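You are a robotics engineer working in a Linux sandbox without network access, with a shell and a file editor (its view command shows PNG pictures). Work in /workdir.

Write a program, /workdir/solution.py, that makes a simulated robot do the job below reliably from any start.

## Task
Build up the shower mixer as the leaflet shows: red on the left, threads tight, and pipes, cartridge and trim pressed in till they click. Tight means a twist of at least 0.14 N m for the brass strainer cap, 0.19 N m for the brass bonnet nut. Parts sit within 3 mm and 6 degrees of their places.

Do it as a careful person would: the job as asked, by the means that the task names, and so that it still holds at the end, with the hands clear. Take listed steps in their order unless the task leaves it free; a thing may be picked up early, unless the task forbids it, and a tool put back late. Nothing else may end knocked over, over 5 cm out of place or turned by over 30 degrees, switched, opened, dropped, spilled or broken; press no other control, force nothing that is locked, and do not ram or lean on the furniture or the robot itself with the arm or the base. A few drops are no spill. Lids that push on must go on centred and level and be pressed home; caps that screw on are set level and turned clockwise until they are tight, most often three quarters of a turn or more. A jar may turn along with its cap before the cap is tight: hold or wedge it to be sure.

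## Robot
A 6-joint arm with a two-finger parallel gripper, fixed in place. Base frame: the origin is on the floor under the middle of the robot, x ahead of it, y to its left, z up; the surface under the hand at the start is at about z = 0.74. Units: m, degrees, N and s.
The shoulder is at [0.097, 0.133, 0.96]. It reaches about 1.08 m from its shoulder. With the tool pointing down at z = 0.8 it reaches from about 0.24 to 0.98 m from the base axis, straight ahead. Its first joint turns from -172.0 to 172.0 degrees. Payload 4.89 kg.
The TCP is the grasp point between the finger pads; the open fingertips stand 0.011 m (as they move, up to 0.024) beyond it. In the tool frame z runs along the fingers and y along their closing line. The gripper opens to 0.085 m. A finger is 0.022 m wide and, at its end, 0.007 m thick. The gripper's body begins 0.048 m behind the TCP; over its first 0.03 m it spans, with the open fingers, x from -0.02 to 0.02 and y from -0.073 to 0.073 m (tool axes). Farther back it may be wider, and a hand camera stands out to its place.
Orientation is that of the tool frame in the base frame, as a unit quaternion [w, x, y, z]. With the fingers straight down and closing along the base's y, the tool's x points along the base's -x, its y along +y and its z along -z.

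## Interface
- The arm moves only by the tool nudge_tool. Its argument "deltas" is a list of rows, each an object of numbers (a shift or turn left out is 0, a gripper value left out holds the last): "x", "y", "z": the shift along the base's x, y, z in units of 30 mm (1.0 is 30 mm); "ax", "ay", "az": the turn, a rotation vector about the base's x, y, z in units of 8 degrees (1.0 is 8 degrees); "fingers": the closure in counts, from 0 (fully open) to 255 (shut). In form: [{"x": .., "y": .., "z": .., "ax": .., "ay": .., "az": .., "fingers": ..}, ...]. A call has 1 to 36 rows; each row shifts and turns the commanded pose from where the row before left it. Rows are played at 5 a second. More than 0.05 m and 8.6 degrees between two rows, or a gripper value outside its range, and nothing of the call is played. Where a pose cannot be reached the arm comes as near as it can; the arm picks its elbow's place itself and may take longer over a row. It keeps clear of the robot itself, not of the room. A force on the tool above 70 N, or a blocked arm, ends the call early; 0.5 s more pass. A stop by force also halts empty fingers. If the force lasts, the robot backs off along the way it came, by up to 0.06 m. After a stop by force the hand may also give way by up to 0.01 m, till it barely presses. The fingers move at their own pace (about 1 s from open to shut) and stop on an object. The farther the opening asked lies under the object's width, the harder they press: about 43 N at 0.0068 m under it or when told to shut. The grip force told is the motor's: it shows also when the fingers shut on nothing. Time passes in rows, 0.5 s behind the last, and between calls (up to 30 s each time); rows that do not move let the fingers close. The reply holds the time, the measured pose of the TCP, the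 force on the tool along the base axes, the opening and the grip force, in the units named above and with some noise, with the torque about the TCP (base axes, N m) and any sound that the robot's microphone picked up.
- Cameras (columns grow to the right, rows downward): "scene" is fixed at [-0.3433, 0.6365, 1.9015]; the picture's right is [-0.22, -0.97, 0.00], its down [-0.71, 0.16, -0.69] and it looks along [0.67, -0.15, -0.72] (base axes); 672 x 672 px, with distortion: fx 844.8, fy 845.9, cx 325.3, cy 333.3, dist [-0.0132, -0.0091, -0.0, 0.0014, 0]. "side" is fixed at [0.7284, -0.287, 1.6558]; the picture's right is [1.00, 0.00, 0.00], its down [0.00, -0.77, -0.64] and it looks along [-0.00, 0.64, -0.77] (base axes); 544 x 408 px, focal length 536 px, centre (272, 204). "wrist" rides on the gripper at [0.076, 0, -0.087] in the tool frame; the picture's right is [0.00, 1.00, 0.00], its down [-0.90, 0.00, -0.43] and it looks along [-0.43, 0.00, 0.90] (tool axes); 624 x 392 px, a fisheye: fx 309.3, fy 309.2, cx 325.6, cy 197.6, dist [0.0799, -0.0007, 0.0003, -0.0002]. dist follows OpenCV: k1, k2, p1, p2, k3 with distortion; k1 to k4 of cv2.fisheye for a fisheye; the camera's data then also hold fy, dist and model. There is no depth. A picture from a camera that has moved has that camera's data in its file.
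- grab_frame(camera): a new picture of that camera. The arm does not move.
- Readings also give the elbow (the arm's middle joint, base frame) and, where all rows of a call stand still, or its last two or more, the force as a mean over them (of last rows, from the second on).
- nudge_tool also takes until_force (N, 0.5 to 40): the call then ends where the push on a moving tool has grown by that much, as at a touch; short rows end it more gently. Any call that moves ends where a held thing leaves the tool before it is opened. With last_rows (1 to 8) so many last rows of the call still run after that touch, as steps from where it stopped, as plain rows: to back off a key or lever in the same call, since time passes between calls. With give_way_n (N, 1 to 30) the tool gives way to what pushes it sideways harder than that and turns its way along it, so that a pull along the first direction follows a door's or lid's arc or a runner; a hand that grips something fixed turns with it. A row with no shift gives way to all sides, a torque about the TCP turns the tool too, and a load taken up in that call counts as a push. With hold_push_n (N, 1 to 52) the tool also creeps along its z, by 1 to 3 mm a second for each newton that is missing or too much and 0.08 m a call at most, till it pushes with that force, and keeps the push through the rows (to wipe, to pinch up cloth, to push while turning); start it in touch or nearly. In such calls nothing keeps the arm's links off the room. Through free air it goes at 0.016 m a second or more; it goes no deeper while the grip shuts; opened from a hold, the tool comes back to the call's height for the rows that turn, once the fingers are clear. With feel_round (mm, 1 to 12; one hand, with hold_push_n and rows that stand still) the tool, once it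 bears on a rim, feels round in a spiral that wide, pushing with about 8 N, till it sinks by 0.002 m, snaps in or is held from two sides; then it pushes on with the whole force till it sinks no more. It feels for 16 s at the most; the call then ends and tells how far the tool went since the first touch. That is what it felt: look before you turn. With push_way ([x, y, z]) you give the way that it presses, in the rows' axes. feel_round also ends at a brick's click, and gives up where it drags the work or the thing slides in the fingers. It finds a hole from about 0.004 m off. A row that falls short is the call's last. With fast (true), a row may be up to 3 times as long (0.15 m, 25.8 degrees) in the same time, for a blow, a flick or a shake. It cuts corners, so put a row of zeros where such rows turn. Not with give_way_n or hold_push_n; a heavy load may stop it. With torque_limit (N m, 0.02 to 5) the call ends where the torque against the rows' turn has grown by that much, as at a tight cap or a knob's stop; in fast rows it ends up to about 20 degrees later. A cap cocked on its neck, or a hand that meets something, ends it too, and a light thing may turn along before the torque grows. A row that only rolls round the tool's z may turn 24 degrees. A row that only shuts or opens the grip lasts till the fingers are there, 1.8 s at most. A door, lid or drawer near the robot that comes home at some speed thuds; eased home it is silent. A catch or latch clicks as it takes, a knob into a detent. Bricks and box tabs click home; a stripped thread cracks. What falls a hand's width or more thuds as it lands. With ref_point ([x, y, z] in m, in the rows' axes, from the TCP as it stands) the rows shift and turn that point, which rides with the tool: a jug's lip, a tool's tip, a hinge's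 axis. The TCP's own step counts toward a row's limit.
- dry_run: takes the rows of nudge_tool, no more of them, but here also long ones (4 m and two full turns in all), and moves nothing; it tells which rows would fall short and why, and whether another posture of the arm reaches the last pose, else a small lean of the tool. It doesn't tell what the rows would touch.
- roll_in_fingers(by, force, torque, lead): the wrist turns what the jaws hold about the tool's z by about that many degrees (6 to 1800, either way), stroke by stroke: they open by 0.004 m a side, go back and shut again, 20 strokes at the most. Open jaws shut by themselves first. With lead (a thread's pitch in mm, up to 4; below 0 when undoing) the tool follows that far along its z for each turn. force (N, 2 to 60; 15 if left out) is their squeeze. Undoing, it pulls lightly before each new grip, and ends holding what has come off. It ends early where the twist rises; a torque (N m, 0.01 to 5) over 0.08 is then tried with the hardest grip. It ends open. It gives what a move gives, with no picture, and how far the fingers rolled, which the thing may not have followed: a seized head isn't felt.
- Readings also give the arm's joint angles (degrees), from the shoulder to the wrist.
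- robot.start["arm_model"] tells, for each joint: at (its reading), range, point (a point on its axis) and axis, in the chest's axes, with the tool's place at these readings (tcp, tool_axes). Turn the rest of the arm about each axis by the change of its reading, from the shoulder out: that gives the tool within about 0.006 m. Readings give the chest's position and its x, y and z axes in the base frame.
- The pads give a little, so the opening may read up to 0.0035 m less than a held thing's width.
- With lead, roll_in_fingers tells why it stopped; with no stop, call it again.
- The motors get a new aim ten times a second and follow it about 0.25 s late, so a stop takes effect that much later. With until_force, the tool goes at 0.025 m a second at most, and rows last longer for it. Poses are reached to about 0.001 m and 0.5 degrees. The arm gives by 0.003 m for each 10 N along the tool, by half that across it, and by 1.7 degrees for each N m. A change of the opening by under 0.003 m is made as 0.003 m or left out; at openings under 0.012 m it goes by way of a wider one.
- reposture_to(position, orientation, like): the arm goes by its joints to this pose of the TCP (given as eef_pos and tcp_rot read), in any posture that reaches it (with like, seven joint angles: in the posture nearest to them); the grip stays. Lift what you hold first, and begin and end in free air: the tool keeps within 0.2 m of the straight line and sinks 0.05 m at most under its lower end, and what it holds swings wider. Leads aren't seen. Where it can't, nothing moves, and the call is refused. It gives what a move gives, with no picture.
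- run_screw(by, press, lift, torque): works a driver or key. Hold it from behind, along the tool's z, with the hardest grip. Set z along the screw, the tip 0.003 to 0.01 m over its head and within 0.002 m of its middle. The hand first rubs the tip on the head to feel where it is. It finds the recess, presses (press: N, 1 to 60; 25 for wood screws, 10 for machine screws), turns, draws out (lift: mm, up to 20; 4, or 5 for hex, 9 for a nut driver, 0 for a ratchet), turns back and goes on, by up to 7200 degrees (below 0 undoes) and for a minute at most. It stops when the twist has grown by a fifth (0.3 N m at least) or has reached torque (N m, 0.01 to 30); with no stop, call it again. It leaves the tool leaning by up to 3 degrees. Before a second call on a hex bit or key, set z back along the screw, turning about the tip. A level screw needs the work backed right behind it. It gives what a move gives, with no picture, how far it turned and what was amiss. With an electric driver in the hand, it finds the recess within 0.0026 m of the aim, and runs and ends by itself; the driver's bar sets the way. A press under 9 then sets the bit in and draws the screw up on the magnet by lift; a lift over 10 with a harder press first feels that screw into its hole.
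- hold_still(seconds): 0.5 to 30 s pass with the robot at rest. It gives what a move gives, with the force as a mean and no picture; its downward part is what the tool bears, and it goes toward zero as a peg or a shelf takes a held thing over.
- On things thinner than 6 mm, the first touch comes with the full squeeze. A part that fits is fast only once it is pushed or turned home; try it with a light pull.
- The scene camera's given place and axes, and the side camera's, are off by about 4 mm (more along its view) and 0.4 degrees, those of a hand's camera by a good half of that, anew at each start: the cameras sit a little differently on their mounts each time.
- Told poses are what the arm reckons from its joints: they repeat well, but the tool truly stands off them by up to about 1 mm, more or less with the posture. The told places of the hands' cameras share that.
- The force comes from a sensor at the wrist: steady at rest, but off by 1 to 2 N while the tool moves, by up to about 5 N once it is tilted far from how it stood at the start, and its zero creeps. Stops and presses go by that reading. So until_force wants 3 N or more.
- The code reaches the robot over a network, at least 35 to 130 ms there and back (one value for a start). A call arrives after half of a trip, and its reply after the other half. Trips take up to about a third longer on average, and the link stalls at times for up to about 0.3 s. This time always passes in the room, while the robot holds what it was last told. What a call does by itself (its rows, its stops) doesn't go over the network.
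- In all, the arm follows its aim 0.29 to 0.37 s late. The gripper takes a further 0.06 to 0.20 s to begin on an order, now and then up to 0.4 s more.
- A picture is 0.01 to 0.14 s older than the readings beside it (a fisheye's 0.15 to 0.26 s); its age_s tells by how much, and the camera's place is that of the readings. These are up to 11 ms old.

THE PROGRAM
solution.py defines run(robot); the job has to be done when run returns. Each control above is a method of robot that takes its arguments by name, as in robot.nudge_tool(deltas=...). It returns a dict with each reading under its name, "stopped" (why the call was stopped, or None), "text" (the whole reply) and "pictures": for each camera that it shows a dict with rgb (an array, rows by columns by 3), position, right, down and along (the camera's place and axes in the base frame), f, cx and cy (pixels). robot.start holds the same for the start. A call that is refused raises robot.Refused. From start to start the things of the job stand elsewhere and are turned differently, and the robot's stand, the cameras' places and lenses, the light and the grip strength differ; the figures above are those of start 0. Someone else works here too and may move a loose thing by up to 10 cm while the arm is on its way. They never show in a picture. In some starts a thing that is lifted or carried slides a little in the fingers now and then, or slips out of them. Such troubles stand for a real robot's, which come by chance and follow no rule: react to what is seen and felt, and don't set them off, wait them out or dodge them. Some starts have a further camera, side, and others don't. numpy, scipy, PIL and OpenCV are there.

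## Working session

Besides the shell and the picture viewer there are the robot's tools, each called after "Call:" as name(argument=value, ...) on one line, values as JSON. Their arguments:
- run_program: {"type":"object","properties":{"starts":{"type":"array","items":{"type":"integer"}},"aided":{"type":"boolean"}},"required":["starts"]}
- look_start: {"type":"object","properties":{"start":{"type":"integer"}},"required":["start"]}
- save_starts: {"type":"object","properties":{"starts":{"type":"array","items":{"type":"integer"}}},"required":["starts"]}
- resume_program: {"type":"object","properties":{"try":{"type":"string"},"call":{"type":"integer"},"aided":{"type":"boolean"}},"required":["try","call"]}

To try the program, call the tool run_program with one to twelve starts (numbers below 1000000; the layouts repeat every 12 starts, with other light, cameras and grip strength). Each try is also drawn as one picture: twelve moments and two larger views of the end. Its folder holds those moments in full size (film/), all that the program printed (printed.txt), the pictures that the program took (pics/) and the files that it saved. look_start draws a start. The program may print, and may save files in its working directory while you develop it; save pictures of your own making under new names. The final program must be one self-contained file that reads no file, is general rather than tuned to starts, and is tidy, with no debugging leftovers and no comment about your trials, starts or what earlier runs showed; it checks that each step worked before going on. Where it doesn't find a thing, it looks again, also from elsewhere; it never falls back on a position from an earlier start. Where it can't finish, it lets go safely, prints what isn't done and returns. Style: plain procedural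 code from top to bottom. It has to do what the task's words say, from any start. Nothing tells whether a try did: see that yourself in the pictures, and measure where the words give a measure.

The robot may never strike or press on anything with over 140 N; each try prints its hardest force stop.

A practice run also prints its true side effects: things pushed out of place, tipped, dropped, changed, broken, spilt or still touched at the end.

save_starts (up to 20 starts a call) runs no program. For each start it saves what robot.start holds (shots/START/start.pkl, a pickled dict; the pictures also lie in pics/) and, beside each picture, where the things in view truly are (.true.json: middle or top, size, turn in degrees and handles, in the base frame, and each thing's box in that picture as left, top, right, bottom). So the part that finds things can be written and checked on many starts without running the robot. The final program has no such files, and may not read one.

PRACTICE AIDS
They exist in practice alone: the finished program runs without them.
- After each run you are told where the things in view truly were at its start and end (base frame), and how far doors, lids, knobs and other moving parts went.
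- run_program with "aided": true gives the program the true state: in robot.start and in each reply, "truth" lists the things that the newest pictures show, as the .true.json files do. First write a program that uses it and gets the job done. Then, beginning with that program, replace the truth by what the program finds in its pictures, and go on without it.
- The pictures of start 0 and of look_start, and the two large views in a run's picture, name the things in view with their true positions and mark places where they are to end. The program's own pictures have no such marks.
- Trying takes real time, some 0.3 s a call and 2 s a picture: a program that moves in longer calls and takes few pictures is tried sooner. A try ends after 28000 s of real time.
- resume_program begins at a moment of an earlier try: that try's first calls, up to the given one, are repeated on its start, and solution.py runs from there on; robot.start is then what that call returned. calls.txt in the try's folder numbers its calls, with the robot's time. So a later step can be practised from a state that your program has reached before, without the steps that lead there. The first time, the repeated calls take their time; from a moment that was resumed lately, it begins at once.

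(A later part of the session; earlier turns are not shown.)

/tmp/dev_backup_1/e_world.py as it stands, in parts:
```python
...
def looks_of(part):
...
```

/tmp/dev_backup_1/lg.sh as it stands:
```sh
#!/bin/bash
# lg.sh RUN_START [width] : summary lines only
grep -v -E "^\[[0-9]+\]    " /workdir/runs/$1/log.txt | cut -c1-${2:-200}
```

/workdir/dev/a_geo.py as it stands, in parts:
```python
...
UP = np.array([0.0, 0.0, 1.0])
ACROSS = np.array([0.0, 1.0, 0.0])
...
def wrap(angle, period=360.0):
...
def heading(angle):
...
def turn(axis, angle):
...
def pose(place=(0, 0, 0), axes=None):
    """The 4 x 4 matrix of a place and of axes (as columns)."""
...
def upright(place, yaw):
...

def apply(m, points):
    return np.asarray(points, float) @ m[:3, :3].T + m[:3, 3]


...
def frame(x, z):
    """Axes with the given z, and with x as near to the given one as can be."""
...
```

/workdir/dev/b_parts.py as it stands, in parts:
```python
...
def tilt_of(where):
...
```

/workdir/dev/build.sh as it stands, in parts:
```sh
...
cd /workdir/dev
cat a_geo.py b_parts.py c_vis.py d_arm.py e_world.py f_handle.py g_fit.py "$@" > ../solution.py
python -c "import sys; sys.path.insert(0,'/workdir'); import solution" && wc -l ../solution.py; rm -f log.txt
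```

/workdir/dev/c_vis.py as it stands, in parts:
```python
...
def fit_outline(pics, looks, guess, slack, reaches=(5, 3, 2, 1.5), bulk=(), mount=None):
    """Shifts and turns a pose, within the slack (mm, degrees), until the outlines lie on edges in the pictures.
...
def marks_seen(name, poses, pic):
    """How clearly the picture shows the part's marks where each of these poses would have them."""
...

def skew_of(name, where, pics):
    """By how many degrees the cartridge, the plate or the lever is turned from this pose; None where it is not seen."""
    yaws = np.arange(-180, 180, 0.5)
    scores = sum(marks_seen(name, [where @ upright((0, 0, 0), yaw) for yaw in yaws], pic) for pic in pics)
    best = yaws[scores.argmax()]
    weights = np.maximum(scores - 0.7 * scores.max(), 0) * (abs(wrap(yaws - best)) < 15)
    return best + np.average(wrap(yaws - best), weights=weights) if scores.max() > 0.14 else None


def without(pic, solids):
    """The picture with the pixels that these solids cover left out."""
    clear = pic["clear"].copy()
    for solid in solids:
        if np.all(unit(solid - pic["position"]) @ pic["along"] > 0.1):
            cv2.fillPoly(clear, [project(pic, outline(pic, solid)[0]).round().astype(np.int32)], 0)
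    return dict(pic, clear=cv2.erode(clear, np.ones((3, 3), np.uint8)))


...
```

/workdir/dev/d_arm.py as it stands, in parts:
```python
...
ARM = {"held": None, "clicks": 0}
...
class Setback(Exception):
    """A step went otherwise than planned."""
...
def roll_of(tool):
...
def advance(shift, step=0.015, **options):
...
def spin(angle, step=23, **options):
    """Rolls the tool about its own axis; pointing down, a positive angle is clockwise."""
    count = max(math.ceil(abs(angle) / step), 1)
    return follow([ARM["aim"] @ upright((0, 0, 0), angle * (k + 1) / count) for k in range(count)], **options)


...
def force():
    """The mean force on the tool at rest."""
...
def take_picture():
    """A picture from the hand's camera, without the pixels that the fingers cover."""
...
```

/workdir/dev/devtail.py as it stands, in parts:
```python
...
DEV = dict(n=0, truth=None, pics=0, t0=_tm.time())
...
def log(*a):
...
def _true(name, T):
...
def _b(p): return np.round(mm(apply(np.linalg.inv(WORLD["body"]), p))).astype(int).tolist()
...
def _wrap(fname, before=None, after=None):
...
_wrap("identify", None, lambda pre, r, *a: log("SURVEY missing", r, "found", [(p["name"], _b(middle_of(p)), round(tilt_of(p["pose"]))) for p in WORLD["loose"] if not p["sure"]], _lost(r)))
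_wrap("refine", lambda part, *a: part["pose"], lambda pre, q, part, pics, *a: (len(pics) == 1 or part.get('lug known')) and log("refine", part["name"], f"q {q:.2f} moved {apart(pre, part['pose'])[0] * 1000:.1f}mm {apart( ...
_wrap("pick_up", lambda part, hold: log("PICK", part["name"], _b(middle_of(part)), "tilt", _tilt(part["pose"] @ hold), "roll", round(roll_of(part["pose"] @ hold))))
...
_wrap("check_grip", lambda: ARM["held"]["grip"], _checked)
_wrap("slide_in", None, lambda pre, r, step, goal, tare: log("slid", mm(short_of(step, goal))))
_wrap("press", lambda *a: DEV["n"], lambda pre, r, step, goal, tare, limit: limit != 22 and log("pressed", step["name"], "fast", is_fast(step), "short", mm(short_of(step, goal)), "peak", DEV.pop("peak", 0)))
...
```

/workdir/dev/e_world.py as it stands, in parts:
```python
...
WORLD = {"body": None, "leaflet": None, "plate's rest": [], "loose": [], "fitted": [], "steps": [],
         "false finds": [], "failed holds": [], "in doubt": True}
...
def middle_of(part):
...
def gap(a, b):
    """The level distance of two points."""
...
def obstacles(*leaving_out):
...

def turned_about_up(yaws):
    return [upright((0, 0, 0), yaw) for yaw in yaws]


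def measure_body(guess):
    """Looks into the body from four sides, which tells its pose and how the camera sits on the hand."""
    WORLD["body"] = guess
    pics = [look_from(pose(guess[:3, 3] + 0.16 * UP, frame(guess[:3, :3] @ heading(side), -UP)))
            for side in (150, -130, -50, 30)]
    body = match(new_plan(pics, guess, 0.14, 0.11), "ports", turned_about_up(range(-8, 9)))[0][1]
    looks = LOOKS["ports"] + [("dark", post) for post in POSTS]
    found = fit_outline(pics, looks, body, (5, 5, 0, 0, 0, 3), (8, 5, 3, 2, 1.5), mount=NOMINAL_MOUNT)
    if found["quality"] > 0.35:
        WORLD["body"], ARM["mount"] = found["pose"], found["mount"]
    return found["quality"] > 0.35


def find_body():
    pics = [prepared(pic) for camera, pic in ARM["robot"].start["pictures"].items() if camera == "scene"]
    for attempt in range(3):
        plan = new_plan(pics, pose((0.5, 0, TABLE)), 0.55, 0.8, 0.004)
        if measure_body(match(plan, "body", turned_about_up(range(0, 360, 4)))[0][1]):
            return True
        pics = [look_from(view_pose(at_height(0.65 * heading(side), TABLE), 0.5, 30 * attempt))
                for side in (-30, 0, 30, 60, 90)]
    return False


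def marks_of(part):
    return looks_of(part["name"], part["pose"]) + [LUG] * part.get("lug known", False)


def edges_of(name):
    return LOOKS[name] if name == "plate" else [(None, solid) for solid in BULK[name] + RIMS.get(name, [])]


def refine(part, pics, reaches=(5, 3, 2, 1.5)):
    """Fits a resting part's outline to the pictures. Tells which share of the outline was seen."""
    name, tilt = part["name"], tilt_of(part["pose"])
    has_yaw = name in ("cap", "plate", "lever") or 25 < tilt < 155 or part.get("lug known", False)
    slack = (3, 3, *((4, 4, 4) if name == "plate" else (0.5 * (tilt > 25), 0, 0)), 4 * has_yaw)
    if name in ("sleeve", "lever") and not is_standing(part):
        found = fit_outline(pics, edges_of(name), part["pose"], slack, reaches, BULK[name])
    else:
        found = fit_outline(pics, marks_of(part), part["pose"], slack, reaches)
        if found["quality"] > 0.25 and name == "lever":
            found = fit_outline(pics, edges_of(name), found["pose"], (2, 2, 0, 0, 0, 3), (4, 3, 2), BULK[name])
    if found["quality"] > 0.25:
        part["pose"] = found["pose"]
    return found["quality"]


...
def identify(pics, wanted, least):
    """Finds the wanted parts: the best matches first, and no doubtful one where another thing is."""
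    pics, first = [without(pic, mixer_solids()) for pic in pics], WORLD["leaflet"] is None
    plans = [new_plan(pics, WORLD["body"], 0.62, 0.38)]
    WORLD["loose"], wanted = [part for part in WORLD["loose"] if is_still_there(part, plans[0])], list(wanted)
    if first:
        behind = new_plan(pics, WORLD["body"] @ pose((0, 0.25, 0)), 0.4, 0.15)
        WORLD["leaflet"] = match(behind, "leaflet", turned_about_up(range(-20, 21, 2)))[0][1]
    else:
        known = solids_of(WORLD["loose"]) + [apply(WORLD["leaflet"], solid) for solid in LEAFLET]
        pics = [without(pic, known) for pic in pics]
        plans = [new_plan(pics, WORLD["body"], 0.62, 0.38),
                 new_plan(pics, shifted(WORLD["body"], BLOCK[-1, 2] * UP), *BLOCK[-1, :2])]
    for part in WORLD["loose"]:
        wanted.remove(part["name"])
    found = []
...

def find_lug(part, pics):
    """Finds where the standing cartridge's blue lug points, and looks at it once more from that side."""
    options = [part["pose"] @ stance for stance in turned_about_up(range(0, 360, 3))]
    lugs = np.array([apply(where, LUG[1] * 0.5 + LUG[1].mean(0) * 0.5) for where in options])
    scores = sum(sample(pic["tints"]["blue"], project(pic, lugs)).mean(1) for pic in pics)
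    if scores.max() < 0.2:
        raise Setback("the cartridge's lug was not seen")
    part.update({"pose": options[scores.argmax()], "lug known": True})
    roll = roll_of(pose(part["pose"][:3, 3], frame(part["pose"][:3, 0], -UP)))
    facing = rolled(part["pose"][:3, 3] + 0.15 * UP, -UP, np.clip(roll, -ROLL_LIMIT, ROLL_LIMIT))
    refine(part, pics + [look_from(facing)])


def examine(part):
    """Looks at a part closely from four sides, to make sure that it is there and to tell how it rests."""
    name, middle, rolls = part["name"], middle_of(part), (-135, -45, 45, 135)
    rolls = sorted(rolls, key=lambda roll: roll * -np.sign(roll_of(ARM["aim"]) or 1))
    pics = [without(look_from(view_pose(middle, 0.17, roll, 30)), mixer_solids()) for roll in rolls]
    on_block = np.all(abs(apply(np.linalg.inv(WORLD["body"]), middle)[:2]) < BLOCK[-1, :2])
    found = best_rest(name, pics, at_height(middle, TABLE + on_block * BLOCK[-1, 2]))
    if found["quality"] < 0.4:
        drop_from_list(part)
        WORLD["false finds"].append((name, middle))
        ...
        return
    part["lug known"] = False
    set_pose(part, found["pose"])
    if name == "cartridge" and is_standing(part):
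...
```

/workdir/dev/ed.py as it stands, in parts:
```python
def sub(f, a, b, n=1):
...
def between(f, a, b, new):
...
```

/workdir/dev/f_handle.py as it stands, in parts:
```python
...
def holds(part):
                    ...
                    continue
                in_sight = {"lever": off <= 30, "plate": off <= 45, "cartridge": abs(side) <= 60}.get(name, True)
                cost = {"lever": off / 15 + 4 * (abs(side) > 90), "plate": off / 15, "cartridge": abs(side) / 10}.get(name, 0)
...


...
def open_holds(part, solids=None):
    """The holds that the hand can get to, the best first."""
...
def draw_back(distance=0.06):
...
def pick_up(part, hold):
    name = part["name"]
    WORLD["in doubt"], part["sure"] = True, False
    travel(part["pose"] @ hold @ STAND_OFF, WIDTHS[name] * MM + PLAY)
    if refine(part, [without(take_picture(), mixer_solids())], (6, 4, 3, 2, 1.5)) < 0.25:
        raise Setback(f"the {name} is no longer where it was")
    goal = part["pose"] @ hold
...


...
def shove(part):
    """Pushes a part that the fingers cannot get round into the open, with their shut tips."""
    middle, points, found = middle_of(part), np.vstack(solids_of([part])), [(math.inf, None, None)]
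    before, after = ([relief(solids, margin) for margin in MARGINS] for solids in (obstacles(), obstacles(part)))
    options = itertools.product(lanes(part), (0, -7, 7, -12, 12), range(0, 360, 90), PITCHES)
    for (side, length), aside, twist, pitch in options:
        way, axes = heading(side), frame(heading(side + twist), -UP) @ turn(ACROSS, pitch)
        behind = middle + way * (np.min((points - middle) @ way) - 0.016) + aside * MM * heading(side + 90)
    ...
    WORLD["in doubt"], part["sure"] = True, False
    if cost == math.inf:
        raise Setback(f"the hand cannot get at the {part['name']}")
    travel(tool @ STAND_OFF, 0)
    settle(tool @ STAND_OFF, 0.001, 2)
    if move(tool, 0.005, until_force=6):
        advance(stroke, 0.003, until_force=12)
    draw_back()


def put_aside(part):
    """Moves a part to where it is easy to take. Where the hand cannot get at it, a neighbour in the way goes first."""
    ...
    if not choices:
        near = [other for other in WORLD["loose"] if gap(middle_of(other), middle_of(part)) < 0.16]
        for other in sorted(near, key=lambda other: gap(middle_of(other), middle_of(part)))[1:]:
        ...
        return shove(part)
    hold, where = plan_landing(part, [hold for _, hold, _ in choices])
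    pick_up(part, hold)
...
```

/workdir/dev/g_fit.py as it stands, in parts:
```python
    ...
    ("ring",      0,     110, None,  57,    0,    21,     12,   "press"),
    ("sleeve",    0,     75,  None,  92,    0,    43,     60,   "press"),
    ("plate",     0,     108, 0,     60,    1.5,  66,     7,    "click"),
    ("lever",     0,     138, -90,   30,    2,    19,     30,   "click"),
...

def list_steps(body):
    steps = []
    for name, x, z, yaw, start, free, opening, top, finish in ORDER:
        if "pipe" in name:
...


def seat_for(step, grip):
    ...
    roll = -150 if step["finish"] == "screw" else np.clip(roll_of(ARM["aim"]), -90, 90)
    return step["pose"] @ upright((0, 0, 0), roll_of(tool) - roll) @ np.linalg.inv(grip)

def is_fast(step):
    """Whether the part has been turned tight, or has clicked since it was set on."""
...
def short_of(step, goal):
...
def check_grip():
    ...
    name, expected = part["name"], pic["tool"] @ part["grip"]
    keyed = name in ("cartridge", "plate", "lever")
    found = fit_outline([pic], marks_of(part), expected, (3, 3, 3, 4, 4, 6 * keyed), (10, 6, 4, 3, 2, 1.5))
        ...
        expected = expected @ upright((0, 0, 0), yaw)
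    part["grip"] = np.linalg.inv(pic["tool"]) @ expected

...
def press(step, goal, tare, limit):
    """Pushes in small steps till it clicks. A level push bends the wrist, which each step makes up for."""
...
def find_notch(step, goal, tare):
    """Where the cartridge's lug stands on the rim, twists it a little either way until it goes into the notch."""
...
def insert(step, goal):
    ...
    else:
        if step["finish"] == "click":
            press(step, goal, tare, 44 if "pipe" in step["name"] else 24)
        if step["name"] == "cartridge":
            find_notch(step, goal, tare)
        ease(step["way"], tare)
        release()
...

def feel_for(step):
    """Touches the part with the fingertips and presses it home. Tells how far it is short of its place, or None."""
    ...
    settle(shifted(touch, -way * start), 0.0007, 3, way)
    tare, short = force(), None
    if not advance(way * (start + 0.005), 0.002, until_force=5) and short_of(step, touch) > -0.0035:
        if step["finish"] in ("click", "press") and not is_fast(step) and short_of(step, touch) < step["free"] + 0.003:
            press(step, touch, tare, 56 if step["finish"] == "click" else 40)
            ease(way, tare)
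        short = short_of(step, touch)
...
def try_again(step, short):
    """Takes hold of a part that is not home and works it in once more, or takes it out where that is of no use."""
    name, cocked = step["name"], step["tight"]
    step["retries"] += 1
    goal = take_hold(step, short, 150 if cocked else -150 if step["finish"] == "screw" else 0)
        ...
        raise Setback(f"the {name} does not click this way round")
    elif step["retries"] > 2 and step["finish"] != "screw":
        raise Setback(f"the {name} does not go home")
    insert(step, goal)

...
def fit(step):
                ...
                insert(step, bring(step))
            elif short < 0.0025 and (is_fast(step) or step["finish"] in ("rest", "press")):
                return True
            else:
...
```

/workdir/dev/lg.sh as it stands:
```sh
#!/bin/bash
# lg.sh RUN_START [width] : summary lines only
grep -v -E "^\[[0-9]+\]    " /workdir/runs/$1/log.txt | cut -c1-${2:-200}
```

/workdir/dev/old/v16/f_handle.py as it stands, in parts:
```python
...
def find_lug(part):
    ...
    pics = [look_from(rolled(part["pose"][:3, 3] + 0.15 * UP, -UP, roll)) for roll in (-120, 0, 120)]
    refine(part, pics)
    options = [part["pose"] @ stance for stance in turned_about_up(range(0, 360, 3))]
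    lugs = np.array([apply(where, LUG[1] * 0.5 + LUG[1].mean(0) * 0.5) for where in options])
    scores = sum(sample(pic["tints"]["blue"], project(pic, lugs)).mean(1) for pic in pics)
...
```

```bash
cd /workdir/dev; cat > e.py <<'EOF'
from ed import *
between('c_vis.py', 'def skew_of', 'def without', '''def skew_of(name, where, pics):
    """By how many degrees the pictures show the cartridge, the plate or the lever to be turned from this pose."""
    yaws = np.arange(-180, 180, 0.5)
    scores = sum(marks_seen(name, [where @ twist(yaw) for yaw in yaws], pic) for pic in pics)
    best = yaws[scores.argmax()]
    weights = np.maximum(scores - 0.7 * scores.max(), 0) * (abs(wrap(yaws - best)) < 15)
    return best + np.average(wrap(yaws - best), weights=weights) if scores.max() > 0.14 else 0


''')
sub('a_geo.py', '''def apply(m, points):''', '''def twist(angle):
    return upright((0, 0, 0), angle)


def apply(m, points):''')
sub('d_arm.py', 'ARM["aim"] @ upright((0, 0, 0), angle * (k + 1) / count)', 'ARM["aim"] @ twist(angle * (k + 1) / count)')
between('e_world.py', 'def turned_about_up', 'def measure_body', '')
s=open('e_world.py').read()
s=s.replace('turned_about_up(range(-8, 9))','[twist(yaw) for yaw in range(-8, 9)]').replace('turned_about_up(range(0, 360, 4))','[twist(yaw) for yaw in range(0, 360, 4)]').replace('turned_about_up(range(-20, 21, 2))','[twist(yaw) for yaw in range(-20, 21, 2)]')
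open('e_world.py','w').write(s)
between('e_world.py', 'def marks_of', 'def edges_of', '')
sub('e_world.py', ' or 25 < tilt < 155 or part.get("lug known", False)', ' or 25 < tilt < 155')
sub('e_world.py', 'fit_outline(pics, marks_of(part), part["pose"], slack, reaches)', 'fit_outline(pics, looks_of(name, part["pose"]), part["pose"], slack, reaches)')
between('e_world.py', 'def find_lug', 'def examine', '')
sub('e_world.py', '''    part["lug known"] = False
''', '')
sub('e_world.py', '''        find_lug(part, pics)
''', '''        refine(part, pics)
        part["pose"] = part["pose"] @ twist(skew_of(name, part["pose"], pics))
''')
sub('f_handle.py', '"cartridge": abs(side) <= 60}', '"cartridge": abs(side) <= 45}')
sub('f_handle.py', '''    for (side, length), aside, twist, pitch in options:
        way, axes = heading(side), frame(heading(side + twist), -UP) @ turn(ACROSS, pitch)''', '''    for (side, length), aside, facing, pitch in options:
        way, axes = heading(side), frame(heading(side + facing), -UP) @ turn(ACROSS, pitch)''')
sub('f_handle.py', '''into the open, with their shut tips."""
    middle, points, found''', '''into the open with their shut tips. Tells whether it could."""
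    middle, points, found''')
sub('f_handle.py', '''    WORLD["in doubt"], part["sure"] = True, False
    if cost == math.inf:
        raise Setback(f"the hand cannot get at the {part['name']}")
    travel''', '''    if cost == math.inf:
        return False
    WORLD["in doubt"], part["sure"] = True, False
    travel''')
sub('f_handle.py', '''        advance(stroke, 0.003, until_force=12)
    draw_back()
''', '''        advance(stroke, 0.003, until_force=12)
    draw_back()
    return True
''')
between('f_handle.py', '''        near = [other for other in WORLD["loose"] if gap''', '''    hold, where = plan_landing''', '''        near = sorted(WORLD["loose"], key=lambda other: gap(middle_of(other), middle_of(part)))[1:]
        near = [other for other in near if gap(middle_of(other), middle_of(part)) < 0.2 and open_holds(other)]
        in_the_way = [other for other in near if open_holds(part, obstacles(part, other))]
        if not in_the_way and shove(part):
            return
        if near:
            return put_aside((in_the_way or near)[0])
        part["sure"] = False
        raise Setback(f"the hand cannot get at the {part['name']}")
''')
sub('g_fit.py', 'step["pose"] @ upright((0, 0, 0), roll_of(tool) - roll)', 'step["pose"] @ twist(roll_of(tool) - roll)')
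between('g_fit.py', '''    keyed = name in ("cartridge", "plate", "lever")''', '''    part["grip"] = np.linalg.inv(pic["tool"]) @ expected''', '''    slack = (3, 3, 3, 4, 4, 6 * (name in ("plate", "lever")))
    found = fit_outline([pic], looks_of(name, expected), expected, slack, (10, 6, 4, 3, 2, 1.5))
    lead, limit = ((0, 0, 0.09), 0.011) if "pipe" in name else ((0, 0, 0), 0.005)
    if found["quality"] > 0.4 and np.linalg.norm(apply(found["pose"], lead) - apply(expected, lead)) > limit:
        expected = found["pose"]
    if name in ("cartridge", "plate", "lever"):
        expected = expected @ twist(skew_of(name, expected, [pic]))
''')
sub('g_fit.py', '''        if step["finish"] == "click":
            press(step, goal, tare, 44 if "pipe" in step["name"] else 24)
        if step["name"] == "cartridge":
            find_notch(step, goal, tare)
''', '''        if "pipe" in step["name"]:
            press(step, goal, tare, 44)
        if step["name"] == "cartridge":
            press(step, goal, tare, 24)
            find_notch(step, goal, tare)
''')
sub('g_fit.py', '''def feel_for(step):''', '''def skew_on_mixer(step):
    """Looks by how many degrees the plate or the lever is turned from its place."""
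    return skew_of(step["name"], step["pose"], [take_picture()]) if step["name"] in ("plate", "lever") else 0


def feel_for(step):''')
sub('g_fit.py', '''        if step["finish"] in ("click", "press") and not is_fast(step) and short_of(step, touch) < step["free"] + 0.003:
            press(step, touch, tare, 56 if step["finish"] == "click" else 40)
''', '''        if straight and not is_fast(step) and short_of(step, touch) < step["free"] + 0.003:
            press(step, touch, tare, PUSHES[step["finish"]])
''')
sub('g_fit.py', '''    tare, short = force(), None
''', '''    tare, short = force(), None
    straight = step["finish"] in PUSHES and abs(skew_on_mixer(step)) < 2.5
''')
sub('g_fit.py', '''

def list_steps''', '''PUSHES = {"click": 56, "press": 25}


def list_steps''')
sub('g_fit.py', '''    name, cocked = step["name"], step["tight"]
''', '''    name, cocked, skew = step["name"], step["tight"], skew_on_mixer(step)
''')
sub('g_fit.py', '''    elif step["retries"] > 2 and step["finish"] != "screw":
        raise Setback(f"the {name} does not go home")
''', '''    elif is_fast(step) and abs(skew) > 4:
        raise Setback(f"the {name} sits askew")
    elif step["retries"] > 2 and step["finish"] != "screw":
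        raise Setback(f"the {name} does not go home")
    elif skew:
        spin(skew, 4, torque_limit=0.3)
''')
sub('g_fit.py', '''            elif short < 0.0025 and (is_fast(step) or step["finish"] in ("rest", "press")):
''', '''            elif short < 0.0025 and (is_fast(step) or step["finish"] in ("rest", "press")) and abs(skew_on_mixer(step)) < 4.5:
''')
sub('g_fit.py', '92,    0,    43,     60,', '92,    0,    41,     60,')
sub('g_fit.py', '1.5,  66,     7, ', '1.5,  66,     5.5,')
sub('g_fit.py', '5.5,   "click"', '5.5,  "click"')
sub('devtail.py', "(len(pics) == 1 or part.get('lug known'))", "len(pics) == 1")
sub('devtail.py', '_wrap("slide_in"', '''_wrap("skew_on_mixer", None, lambda pre, r, step: step["name"] in ("plate", "lever") and log("skew", step["name"], round(float(r), 1), _true(step["name"], step["pose"])))
_wrap("shove", lambda part: log("RAKE", part["name"], _b(middle_of(part)), round(tilt_of(part["pose"]))))
_wrap("slide_in"''')
EOF
python e.py; grep -n "upright((0, 0, 0)\|turned_about_up\|lug known\|LUG\|marks_of" [a-g]_*.py; sed -n 8,24p g_fit.py
cat > xskew.py <<'EOF'

# practice: the plate and the lever are set on askew; the lever is sometimes pressed askew
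_rng3 = np.random.default_rng()
_off = {"plate": float(_rng3.choice([-9, 7])), "lever": float(_rng3.choice([-10, 8]))}
_blind = [_rng3.random() < 0.6]
_check_grip = check_grip
def check_grip():
    _check_grip()
    off = _off.pop(ARM["held"]["name"], 0)
    if off: log("FORCED SKEW", off, _blind); ARM["held"]["grip"] = ARM["held"]["grip"] @ twist(off)
_skew_on_mixer = skew_on_mixer
def skew_on_mixer(step):
    s = _skew_on_mixer(step)
    if step["name"] == "lever" and _blind[0]:
        _blind[0] = False; return 0
    return s
_try_again = try_again
def try_again(step, short):
    try: _try_again(step, short)
    except Setback:
        if step["name"] == "lever" and ARM["held"] and not DEV.get("twisted"):
            DEV["twisted"] = True; log("FORCED TWIST")
            for a in (2, 2, 2, -6, -2, -2, -2, 6): spin(a, 2); take_picture(); log("FORCED", _true("lever", step["pose"]))
        raise
EOF
./build.sh devtail.py xskew.py
```

```text
a_geo.py:60:    return upright((0, 0, 0), angle)
    # name        x      z    yaw   start  free  opening  top   finish
    ("strainer",  -66,   52,  None,  40,    0,    0,      40,   "rest"),
    ("strainer",  66,    52,  None,  40,    0,    0,      40,   "rest"),
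    ("cap",       -66,   72,  None,  30,    5,    0,      26,   "screw"),
    ("cap",       66,    72,  None,  30,    5,    0,      26,   "screw"),
    ("red pipe",  -194,  0,   0,     32,    1.5,  0,      0,    "click"),
    ("blue pipe", 194,   0,   180,   32,    1.5,  0,      0,    "click"),
    ("cartridge", 0,     52,  90,    62,    26,   0,      106,  "click"),
    ("nut",       0,     92,  None,  75,    6.5,  24,     18,   "screw"),
    ("ring",      0,     110, None,  57,    0,    21,     12,   "press"),
    ("sleeve",    0,     75,  None,  92,    0,    41,     60,   "press"),
    ("plate",     0,     108, 0,     60,    1.5,  66,     5.5,  "click"),
    ("lever",     0,     138, -90,   30,    2,    19,     30,   "click"),
    ("button",    0,     162, None,  16,    1.5,  0,      16,   "click"),
]
PUSHES = {"click": 56, "press": 25}

1626 ../solution.py
```

Call:
run_program(starts=[77,78,79,80,81,82,83,84], aided=true)

```text
start 77: the program ran to its end; ended at 1426 s after 755 calls; force stops 0; side effects: none; picture: runs/025_start77/film.png
truly, at the start (base frame, m): inlet strainer middle [0.316, 0.504, 0.76], turned -96.0 degrees; inlet strainer middle [0.5, 0.354, 0.76], turned -18.0 degrees; red limit ring middle [0.593, 0.352, 0.746], turned -144.0 degrees; chrome sleeve middle [0.908, 0.258, 0.77], turned 15.0 degrees; red supply pipe middle [0.298, 0.725, 0.748], turned -138.0 degrees; brass strainer cap middle [0.194, 0.684, 0.753], turned 10.0 degrees; blue supply pipe middle [0.708, 0.361, 0.748], turned -166.0 degrees; brass strainer cap middle [0.659, 0.443, 0.753], turned 4.0 degrees; valve cartridge middle [0.271, 0.542, 0.753], turned 144.0 degrees; brass bonnet nut middle [0.734, 0.475, 0.749], turned -136.0 degrees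; chrome trim plate middle [0.264, 0.885, 0.757], turned 176.0 degrees; shower lever middle [0.779, 0.262, 0.755], turned -51.0 degrees; white lever button middle [0.491, 0.22, 0.748], turned 32.0 degrees
truly, at the end (base frame, m): inlet strainer middle [0.455, 0.549, 0.812], turned -102.0 degrees; inlet strainer middle [0.548, 0.455, 0.812], turned -12.0 degrees; red limit ring middle [0.502, 0.502, 0.856], turned -129.0 degrees; chrome sleeve middle [0.502, 0.502, 0.845], turned 62.0 degrees; red supply pipe middle [0.397, 0.608, 0.796], turned -170.0 degrees; blue supply pipe middle [0.608, 0.397, 0.796], turned 47.0 degrees; brass strainer cap middle [0.455, 0.549, 0.825], turned -130.0 degrees; valve cartridge middle [0.504, 0.503, 0.845], turned -46.0 degrees; brass bonnet nut middle [0.502, 0.502, 0.841], turned 32.0 degrees; chrome trim plate middle [0.502, 0.502, 0.858], turned -45.0 degrees; shower lever middle [0.48, 0.479, 0.893], turned -44.0 degrees; white lever button middle [0.502, 0.502, 0.91], turned 57.0 degrees; leaflet middle [0.744, 0.686, 0.873], turned -44.0 degrees

start 78: the program ran to its end; ended at 1555 s after 763 calls; force stops 0; side effects: none; picture: runs/025_start78/film.png
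truly, at the start (base frame, m): inlet strainer middle [0.315, 0.566, 0.76], turned 151.0 degrees; inlet strainer middle [0.59, 0.215, 0.76], turned 114.0 degrees; red limit ring middle [0.758, 0.541, 0.746], turned -63.0 degrees; chrome sleeve middle [0.801, 0.471, 0.77], turned -128.0 degrees; red supply pipe middle [0.481, 0.635, 0.748], turned -142.0 degrees; brass strainer cap middle [0.688, 0.609, 0.753], turned 50.0 degrees; blue supply pipe middle [0.773, 0.3, 0.748], turned -128.0 degrees; brass strainer cap middle [0.743, 0.061, 0.753], turned -122.0 degrees; valve cartridge middle [0.26, 0.659, 0.753], turned 94.0 degrees; brass bonnet nut middle [0.643, 0.169, 0.749], turned 67.0 degrees; chrome trim plate middle [0.45, 0.916, 0.759], turned 80.0 degrees; shower lever middle [0.951, 0.363, 0.755], turned 17.0 degrees; white lever button middle [0.639, 0.658, 0.748], turned -167.0 degrees
truly, at the end (base frame, m): inlet strainer middle [0.655, 0.42, 0.812], turned -120.0 degrees; inlet strainer middle [0.561, 0.514, 0.812], turned 142.0 degrees; red limit ring middle [0.608, 0.467, 0.856], turned -62.0 degrees; chrome sleeve middle [0.608, 0.467, 0.845], turned -123.0 degrees; red supply pipe middle [0.502, 0.572, 0.796], turned 51.0 degrees; brass strainer cap middle [0.561, 0.514, 0.825], turned -135.0 degrees; blue supply pipe middle [0.713, 0.361, 0.796], turned -150.0 degrees; brass strainer cap middle [0.655, 0.42, 0.825], turned 66.0 degrees; valve cartridge middle [0.609, 0.468, 0.845], turned -46.0 degrees; brass bonnet nut middle [0.608, 0.467, 0.841], turned -95.0 degrees; chrome trim plate middle [0.608, 0.467, 0.858], turned -45.0 degrees; shower lever middle [0.586, 0.444, 0.893], turned -45.0 degrees; white lever button middle [0.608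, 0.467, 0.91], turned -179.0 degrees; leaflet middle [0.847, 0.707, 0.873], turned -45.0 degrees

start 79: the program ran to its end; ended at 1398 s after 703 calls; force stops 0; side effects: none; picture: runs/025_start79/film.png
truly, at the start (base frame, m): inlet strainer middle [0.073, 0.633, 0.76], turned 39.0 degrees; inlet strainer middle [0.305, 0.833, 0.76], turned 51.0 degrees; red limit ring middle [0.113, 0.923, 0.746], turned -144.0 degrees; chrome sleeve middle [0.127, 0.664, 0.77], turned 179.0 degrees; red supply pipe middle [-0.037, 0.755, 0.748], turned 96.0 degrees; brass strainer cap middle [0.105, 0.522, 0.753], turned 170.0 degrees; blue supply pipe middle [0.391, 0.8, 0.748], turned -95.0 degrees; brass strainer cap middle [0.238, 0.639, 0.753], turned 123.0 degrees; valve cartridge middle [-0.179, 0.605, 0.753], turned -62.0 degrees; brass bonnet nut middle [0.674, 0.706, 0.749], turned 26.0 degrees; chrome trim plate middle [-0.045, 0.845, 0.763], turned -151.0 degrees; shower lever middle [0.428, 0.904, 0.755], turned -173.0 degrees; white lever button middle [0.185, 0.93, 0.748], turned 87.0 degrees
truly, at the end (base frame, m): inlet strainer middle [0.084, 0.761, 0.812], turned 41.0 degrees; inlet strainer middle [0.216, 0.761, 0.812], turned 55.0 degrees; red limit ring middle [0.15, 0.76, 0.856], turned -137.0 degrees; chrome sleeve middle [0.15, 0.76, 0.845], turned 179.0 degrees; red supply pipe middle [0.001, 0.76, 0.796], turned 100.0 degrees; brass strainer cap middle [0.216, 0.76, 0.825], turned -27.0 degrees; blue supply pipe middle [0.299, 0.76, 0.796], turned -92.0 degrees; brass strainer cap middle [0.084, 0.76, 0.825], turned -56.0 degrees; valve cartridge middle [0.15, 0.762, 0.845], turned -3.0 degrees; brass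 bonnet nut middle [0.15, 0.76, 0.841], turned -133.0 degrees; chrome trim plate middle [0.15, 0.76, 0.858], turned 0.0 degrees; shower lever middle [0.15, 0.729, 0.893], turned 0.0 degrees; white lever button middle [0.15, 0.761, 0.91], turned 83.0 degrees; trim plate rest middle [-0.086, 0.88, 0.746], turned 9.0 degrees; leaflet middle [0.158, 1.107, 0.873], turned -3.0 degrees

start 80: the program ran to its end; ended at 1306 s after 677 calls; force stops 0; side effects: none; picture: runs/025_start80/film.png
truly, at the start (base frame, m): inlet strainer middle [0.503, 0.635, 0.76], turned -19.0 degrees; inlet strainer middle [0.387, 0.576, 0.76], turned 112.0 degrees; red limit ring middle [0.575, 0.6, 0.746], turned 31.0 degrees; chrome sleeve middle [0.721, 0.475, 0.77], turned 144.0 degrees; red supply pipe middle [0.403, 0.645, 0.748], turned -130.0 degrees; brass strainer cap middle [0.256, 0.83, 0.753], turned -89.0 degrees; blue supply pipe middle [0.659, 0.293, 0.748], turned -173.0 degrees; brass strainer cap middle [0.875, 0.47, 0.753], turned 75.0 degrees; valve cartridge middle [0.194, 0.591, 0.753], turned -159.0 degrees; brass bonnet nut middle [0.546, 0.225, 0.749], turned 118.0 degrees; chrome trim plate middle [0.401, 0.898, 0.761], turned 118.0 degrees; shower lever middle [0.886, 0.194, 0.755], turned 53.0 degrees; white lever button middle [0.469, 0.143, 0.748], turned -36.0 degrees
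truly, at the end (base frame, m): inlet strainer middle [0.548, 0.455, 0.812], turned -33.0 degrees; inlet strainer middle [0.456, 0.549, 0.812], turned 106.0 degrees; red limit ring middle [0.502, 0.502, 0.856], turned 69.0 degrees; chrome sleeve middle [0.502, 0.502, 0.845], turned 154.0 degrees; red supply pipe middle [0.397, 0.608, 0.796], turned -139.0 degrees; brass strainer cap middle [0.455, 0.549, 0.825], turned 43.0 degrees; blue supply pipe middle [0.608, 0.397, 0.796], turned 56.0 degrees; brass strainer cap middle [0.549, 0.455, 0.825], turned -112.0 degrees; valve cartridge middle [0.503, 0.503, 0.845], turned -44.0 degrees; brass bonnet nut middle [0.502, 0.502, 0.841], turned -61.0 degrees; chrome trim plate middle [0.502, 0.502, 0.858], turned -44.0 degrees; shower lever middle [0.48, 0.479, 0.893], turned -44.0 degrees; white lever button middle [0.502, 0.502, 0.91], turned 1.0 degrees; leaflet middle [0.719, 0.742, 0.873], turned -47.0 degrees

start 81: the program ran to its end; ended at 1295 s after 674 calls; force stops 0; side effects: none; picture: runs/025_start81/film.png
truly, at the start (base frame, m): inlet strainer middle [0.615, 0.203, 0.76], turned 104.0 degrees; inlet strainer middle [0.998, 0.221, 0.76], turned 129.0 degrees; red limit ring middle [0.892, -0.011, 0.746], turned 172.0 degrees; chrome sleeve middle [0.674, 0.404, 0.77], turned -18.0 degrees; red supply pipe middle [0.554, 0.535, 0.748], turned -115.0 degrees; brass strainer cap middle [0.473, 0.229, 0.753], turned 128.0 degrees; blue supply pipe middle [0.797, 0.193, 0.748], turned -122.0 degrees; brass strainer cap middle [0.986, 0.088, 0.753], turned -3.0 degrees; valve cartridge middle [0.371, 0.368, 0.753], turned 173.0 degrees; brass bonnet nut middle [0.804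, 0.01, 0.749], turned 55.0 degrees; chrome trim plate middle [0.54, 0.672, 0.762], turned 97.0 degrees; shower lever middle [0.839, 0.276, 0.755], turned -98.0 degrees; white lever button middle [0.704, 0.154, 0.748], turned -140.0 degrees
truly, at the end (base frame, m): inlet strainer middle [0.597, 0.337, 0.812], turned 117.0 degrees; inlet strainer middle [0.69, 0.244, 0.812], turned 142.0 degrees; red limit ring middle [0.644, 0.29, 0.856], turned -164.0 degrees; chrome sleeve middle [0.643, 0.29, 0.845], turned -26.0 degrees; red supply pipe middle [0.538, 0.396, 0.796], turned 55.0 degrees; brass strainer cap middle [0.597, 0.337, 0.825], turned -62.0 degrees; blue supply pipe middle [0.749, 0.185, 0.796], turned 58.0 degrees; brass strainer cap middle [0.69, 0.244, 0.825], turned 169.0 degrees; valve cartridge middle [0.645, 0.292, 0.845], turned -46.0 degrees; brass bonnet nut middle [0.643, 0.29, 0.841], turned -116.0 degrees; chrome trim plate middle [0.643, 0.29, 0.858], turned -46.0 degrees; shower lever middle [0.622, 0.267, 0.893], turned -44.0 degrees; white lever button middle [0.644, 0.29, 0.91], turned -141.0 degrees; leaflet middle [0.938, 0.48, 0.873], turned -46.0 degrees

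start 82: the program ran to its end; ended at 2204 s after 1047 calls; force stops 1, the hardest at 70 N; side effects: none; picture: runs/025_start82/film.png
truly, at the start (base frame, m): inlet strainer middle [0.487, 0.729, 0.76], turned -93.0 degrees; inlet strainer middle [0.771, 0.418, 0.76], turned 102.0 degrees; red limit ring middle [0.796, 0.138, 0.746], turned -120.0 degrees; chrome sleeve middle [0.558, 0.599, 0.77], turned -51.0 degrees; red supply pipe middle [0.37, 0.666, 0.748], turned -124.0 degrees; brass strainer cap middle [0.232, 0.781, 0.753], turned 62.0 degrees; blue supply pipe middle [0.677, 0.414, 0.748], turned -140.0 degrees; brass strainer cap middle [0.667, 0.198, 0.753], turned -73.0 degrees; valve cartridge middle [0.221, 0.659, 0.753], turned -30.0 degrees; brass bonnet nut middle [0.325, 0.372, 0.749], turned -162.0 degrees; chrome trim plate middle [0.369, 0.918, 0.759], turned 70.0 degrees; shower lever middle [0.849, 0.294, 0.755], turned -127.0 degrees; white lever button middle [0.452, 0.411, 0.748], turned -163.0 degrees
truly, at the end (base frame, m): inlet strainer middle [0.456, 0.549, 0.812], turned -100.0 degrees; inlet strainer middle [0.548, 0.456, 0.812], turned 14.0 degrees; red limit ring middle [0.502, 0.502, 0.856], turned -84.0 degrees; chrome sleeve middle [0.502, 0.502, 0.845], turned 21.0 degrees; red supply pipe middle [0.397, 0.608, 0.796], turned 53.0 degrees; brass strainer cap middle [0.455, 0.549, 0.825], turned -158.0 degrees; blue supply pipe middle [0.608, 0.397, 0.796], turned -136.0 degrees; brass strainer cap middle [0.549, 0.455, 0.825], turned -51.0 degrees; valve cartridge middle [0.504, 0.504, 0.845], turned -48.0 degrees; brass bonnet nut middle [0.502, 0.502, 0.841], turned -8.0 degrees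; chrome trim plate middle [0.502, 0.502, 0.858], turned -45.0 degrees; shower lever middle [0.481, 0.479, 0.893], turned -44.0 degrees; white lever button middle [0.503, 0.503, 0.91], turned 178.0 degrees; leaflet middle [0.746, 0.665, 0.873], turned -45.0 degrees

start 83: the program ran to its end; ended at 1257 s after 650 calls; force stops 0; side effects: none; picture: runs/025_start83/film.png
truly, at the start (base frame, m): inlet strainer middle [0.363, 0.731, 0.76], turned -135.0 degrees; inlet strainer middle [0.786, 0.33, 0.76], turned 36.0 degrees; red limit ring middle [0.692, 0.159, 0.746], turned 154.0 degrees; chrome sleeve middle [0.599, 0.347, 0.77], turned -4.0 degrees; red supply pipe middle [0.432, 0.644, 0.748], turned -121.0 degrees; brass strainer cap middle [0.468, 0.406, 0.753], turned -48.0 degrees; blue supply pipe middle [0.873, 0.406, 0.748], turned -112.0 degrees; brass strainer cap middle [0.955, 0.491, 0.753], turned -50.0 degrees; valve cartridge middle [0.262, 0.812, 0.753], turned -16.0 degrees; brass bonnet nut middle [0.781, 0.194, 0.749], turned 43.0 degrees; chrome trim plate middle [0.41, 0.905, 0.759], turned -140.0 degrees; shower lever middle [0.788, 0.485, 0.755], turned 121.0 degrees; white lever button middle [0.697, 0.509, 0.748], turned 62.0 degrees
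truly, at the end (base frame, m): inlet strainer middle [0.526, 0.548, 0.812], turned -153.0 degrees; inlet strainer middle [0.62, 0.456, 0.812], turned 49.0 degrees; red limit ring middle [0.573, 0.502, 0.856], turned -175.0 degrees; chrome sleeve middle [0.573, 0.502, 0.845], turned 9.0 degrees; red supply pipe middle [0.467, 0.608, 0.796], turned 53.0 degrees; brass strainer cap middle [0.526, 0.549, 0.825], turned 103.0 degrees; blue supply pipe middle [0.678, 0.397, 0.796], turned 67.0 degrees; brass strainer cap middle [0.619, 0.455, 0.825], turned 99.0 degrees; valve cartridge middle [0.574, 0.503, 0.845], turned -44.0 degrees; brass bonnet nut middle [0.573, 0.502, 0.841], turned -123.0 degrees; chrome trim plate middle [0.573, 0.502, 0.858], turned -45.0 degrees; shower lever middle [0.551, 0.479, 0.893], turned -44.0 degrees; white lever button middle [0.573, 0.502, 0.91], turned 76.0 degrees; leaflet middle [0.785, 0.788, 0.873], turned -43.0 degrees

start 84: the program ran to its end; ended at 1786 s after 924 calls; force stops 0; side effects: none; picture: runs/025_start84/film.png
truly, at the start (base frame, m): inlet strainer middle [0.628, 0.655, 0.76], turned -142.0 degrees; inlet strainer middle [0.872, 0.459, 0.76], turned 33.0 degrees; red limit ring middle [0.944, 0.335, 0.746], turned -66.0 degrees; chrome sleeve middle [1.013, 0.161, 0.77], turned -12.0 degrees; red supply pipe middle [0.505, 0.61, 0.748], turned -143.0 degrees; brass strainer cap middle [0.472, 0.525, 0.753], turned -36.0 degrees; blue supply pipe middle [0.674, 0.308, 0.748], turned -96.0 degrees; brass strainer cap middle [0.793, 0.22, 0.753], turned -72.0 degrees; valve cartridge middle [0.322, 0.585, 0.753], turned -24.0 degrees; brass bonnet nut middle [0.836, 0.405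, 0.749], turned -102.0 degrees; chrome trim plate middle [0.478, 0.875, 0.758], turned 33.0 degrees; shower lever middle [1.044, 0.244, 0.755], turned 51.0 degrees; white lever button middle [0.917, 0.154, 0.748], turned -174.0 degrees
truly, at the end (base frame, m): inlet strainer middle [0.562, 0.514, 0.812], turned -149.0 degrees; inlet strainer middle [0.655, 0.42, 0.812], turned 27.0 degrees; red limit ring middle [0.608, 0.467, 0.856], turned -41.0 degrees; chrome sleeve middle [0.608, 0.467, 0.845], turned 12.0 degrees; red supply pipe middle [0.502, 0.572, 0.796], turned -137.0 degrees; brass strainer cap middle [0.561, 0.514, 0.825], turned 164.0 degrees; blue supply pipe middle [0.713, 0.361, 0.796], turned 52.0 degrees; brass strainer cap middle [0.655, 0.42, 0.825], turned 92.0 degrees; valve cartridge middle [0.609, 0.468, 0.845], turned -47.0 degrees; brass bonnet nut middle [0.608, 0.467, 0.841], turned 63.0 degrees; chrome trim plate middle [0.608, 0.467, 0.858], turned -45.0 degrees; shower lever middle [0.586, 0.444, 0.893], turned -44.0 degrees; white lever button middle [0.608, 0.467, 0.91], turned -135.0 degrees; leaflet middle [0.837, 0.68, 0.873], turned -47.0 degrees
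```

```bash
cd /workdir/dev; mkdir -p old/v25; cp [a-g]_*.py old/v25; for s in 77 78 79 80 81 82 83 84; do echo == $s; ./lg.sh 025_start$s 110 | grep -E "PRINT|FORCED|skew|notch|RAKE|FELT (plate|lever|cap)" | sed -e 's/true-own.*tilt//' -e 's/^\[\([0-9]*\)\]/\1/' | tr '\n' ';' | sed -e 's/FORCED //g; s/ 0 dyaw/ dy/g; s/fast //g; s/ t [0-9]*//g'; echo; done
```

```text
== 77
119 FELT cap -0.2 True;158 FELT cap -0.3 True;413 PRINT Fitting the sleeve: the sleeve slipped out of the fingers.;532 SKEW 7.0 [True];545 skew plate -8.5  dy -6.9;547 FELT plate 1.2 False;548 skew plate -8.0  dy -6.9;563 skew plate 0.8  dy 1.1;567 FELT plate 0.3 False;568 skew plate 0.9  dy 1.1;582 skew plate -0.5  dy 0.1;596 FELT plate -0.5 True;597 skew plate -0.6  dy 0.1;606 SKEW -10.0 [True];621 skew lever 10.3  dy 10.1;637 FELT lever 0.1 True;638 skew lever 9.9  dy 10.1;639 skew lever 9.8  dy 10.1;645 TWIST;647  dy 7.1;649  dy 5.1;651  dy 4.1;653  dy 8.1;655  dy 10.1;657  dy 12.1;659  dy 13.1;661  dy 9.1;661 PRINT Fitting the lever: the lever sits askew.;697 skew lever 0.2  dy 1.1;713 FELT lever 0.2 True;714 skew lever 0.1  dy 1.1;
== 78
40 PRINT Fitting the strainer: the strainer slipped out of the fingers.;178 FELT cap -0.4 True;231 FELT cap -0.3 True;509 SKEW -9.0 [True];537 PRINT Fitting the plate: the plate does not go in.;576 skew plate -0.0  dy 0.0;587 FELT plate 0.3 True;588 skew plate 0.1  dy 0.0;610 SKEW -10.0 [True];619 skew lever 10.3  dy 10.0;632 FELT lever -0.1 True;633 skew lever 10.3  dy 10.0;634 skew lever 10.3  dy 10.0;637 TWIST;639  dy 7.0;641  dy 5.0;643  dy 4.0;645  dy 8.0;647  dy 9.0;649  dy 12.0;651  dy 13.0;653  dy 8.0;653 PRINT Fitting the lever: the lever sits askew.;655 PRINT Fitting the lever: the lever slipped out of the fingers.;711 skew lever 0.3  dy 0.0;724 FELT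 lever -0.1 True;725 skew lever 0.4  dy 0.0;
== 79
117 FELT cap -0.5 True;160 FELT cap -0.2 True;307 notch 2 2.2 1.1;342 PRINT Fitting the nut: the nut slipped out of the fingers.;533 SKEW 7.0 [False];548 skew plate -8.0  dy -7.0;550 FELT plate 0.3 False;551 skew plate -7.4  dy -7.0;565 skew plate 0.4  dy -0.0;581 FELT plate -0.3 True;582 skew plate 0.4  dy -0.0;605 SKEW 8.0 [False];615 skew lever -8.3  dy -7.0;617 FELT lever 1.1 False;618 skew lever -7.9  dy -8.0;631 skew lever 0.2  dy -0.0;644 FELT lever -0.1 True;645 skew lever -0.6  dy -0.0;
== 80
125 FELT cap -0.0 True;183 FELT cap -0.2 True;464 SKEW 7.0 [True];483 skew plate -7.8  dy -7.0;485 FELT plate 1.4 False;486 skew plate -8.1  dy -7.0;503 skew plate 0.9  dy 1.0;518 FELT plate -0.1 True;519 skew plate 0.8  dy 1.0;528 SKEW 8.0 [True];543 skew lever -7.7  dy -8.0;560 FELT lever 0.1 True;561 skew lever -8.2  dy -8.0;562 skew lever -8.1  dy -8.0;565 TWIST;567  dy -9.0;569  dy -11.0;571  dy -12.0;573  dy -7.0;575  dy -5.0;577  dy -3.0;579  dy -2.0;581  dy -6.0;581 PRINT Fitting the lever: the lever sits askew.;622 skew lever 0.5  dy 1.0;639 FELT lever 0.1 True;640 skew lever 0.7  dy 1.0;
== 81
136 FELT cap -0.2 True;192 FELT cap -0.2 True;487 SKEW -9.0 [True];500 skew plate 10.5  dy 8.8;502 FELT plate 1.4 False;503 skew plate 10.4  dy 8.8;517 skew plate -1.4  dy -1.2;528 FELT plate -0.1 True;529 skew plate -1.4  dy -1.2;540 SKEW -10.0 [True];552 skew lever 9.7  dy 9.8;566 FELT lever 0.1 True;567 skew lever 9.8  dy 9.8;568 skew lever 9.8  dy 9.8;573 TWIST;575  dy 8.8;577  dy 6.8;579  dy 5.8;581  dy 9.8;583  dy 11.8;585  dy 13.8;587  dy 14.8;589  dy 10.8;589 PRINT Fitting the lever: the lever sits askew.;625 skew lever 0.2  dy 0.8;639 FELT lever 0.2 True;640 skew lever 0.8  dy 0.8;
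== 82
61 PRINT Fitting the strainer: the strainer slipped out of the fingers.;147 PRINT Fitting the strainer: the strainer slipped out of the fingers.;268 FELT cap -0.1 True;276 PRINT Fitting the cap: the cap slipped out of the fingers.;345 PRINT Fitting the cap: the cap does not go in.;411 FELT cap -0.2 True;712 SKEW 7.0 [False];731 skew plate -5.7  dy -4.9;733 FELT plate 0.9 False;734 skew plate -5.7  dy -4.9;749 skew plate 0.3  dy 0.1;768 FELT plate 0.2 True;769 skew plate 0.3  dy 0.1;779 SKEW 8.0 [False];794 skew lever -8.3  dy -7.9;796 FELT lever 1.1 False;797 skew lever -8.6  dy -7.9;809 skew lever 0.7  dy 1.1;825 FELT lever -0.2 True;826 skew lever 0.2  dy 1.1;834 PRINT Fitting the button: the button slipped out of the fingers.;868 RAKE button [56, -84, 11] 45;905 RAKE button [66, -84, 11] 45;942 RAKE button [93, -84, 11] 45;
== 83
133 FELT cap -0.5 True;186 FELT cap -0.3 True;506 SKEW 7.0 [False];520 skew plate -8.6  dy -7.2;522 FELT plate 0.2 False;523 skew plate -7.4  dy -7.2;535 skew plate 0.5  dy -0.2;547 FELT plate 0.0 True;548 skew plate 0.4  dy -0.2;557 SKEW -10.0 [False];567 skew lever 10.3  dy 9.8;569 FELT lever 1.8 False;570 skew lever 10.5  dy 9.8;584 skew lever -4.2  dy -3.2;586 FELT lever 1.8 False;587 skew lever -3.8  dy -3.2;602 skew lever 0.6  dy 0.8;617 FELT lever -0.1 True;618 skew lever 0.5  dy 0.8;
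== 84
144 FELT cap 0.1 True;189 FELT cap 0.2 True;256 PRINT Fitting the cartridge: the cartridge is no longer where it was.;389 PRINT Fitting the nut: the nut slipped out of the fingers.;614 SKEW 7.0 [True];626 skew plate -7.2  dy -6.7;628 FELT plate 1.4 False;629 skew plate -7.0  dy -6.7;643 skew plate 0.2  dy 0.3;656 FELT plate 0.1 True;657 skew plate 0.2  dy 0.3;674 PRINT Fitting the lever: the lever is no longer where it was.;718 SKEW -10.0 [True];730 skew lever 10.0  dy 10.3;747 FELT lever 0.4 True;748 skew lever 10.3  dy 10.3;749 skew lever 10.3  dy 10.3;753 TWIST;755  dy 7.3;757  dy 5.3;759  1 dyaw 4.3;761  dy 8.3;763  dy 10.3;765  dy 12.3;767  dy 14.3;769  dy 9.3;769 PRINT Fitting the lever: the lever sits askew.;805 skew lever 0.2  dy 1.3;823 FELT lever 0.1 True;824 skew lever 0.2  dy 1.3;832 PRINT Fitting the button: the button slipped out of the fingers.;
```

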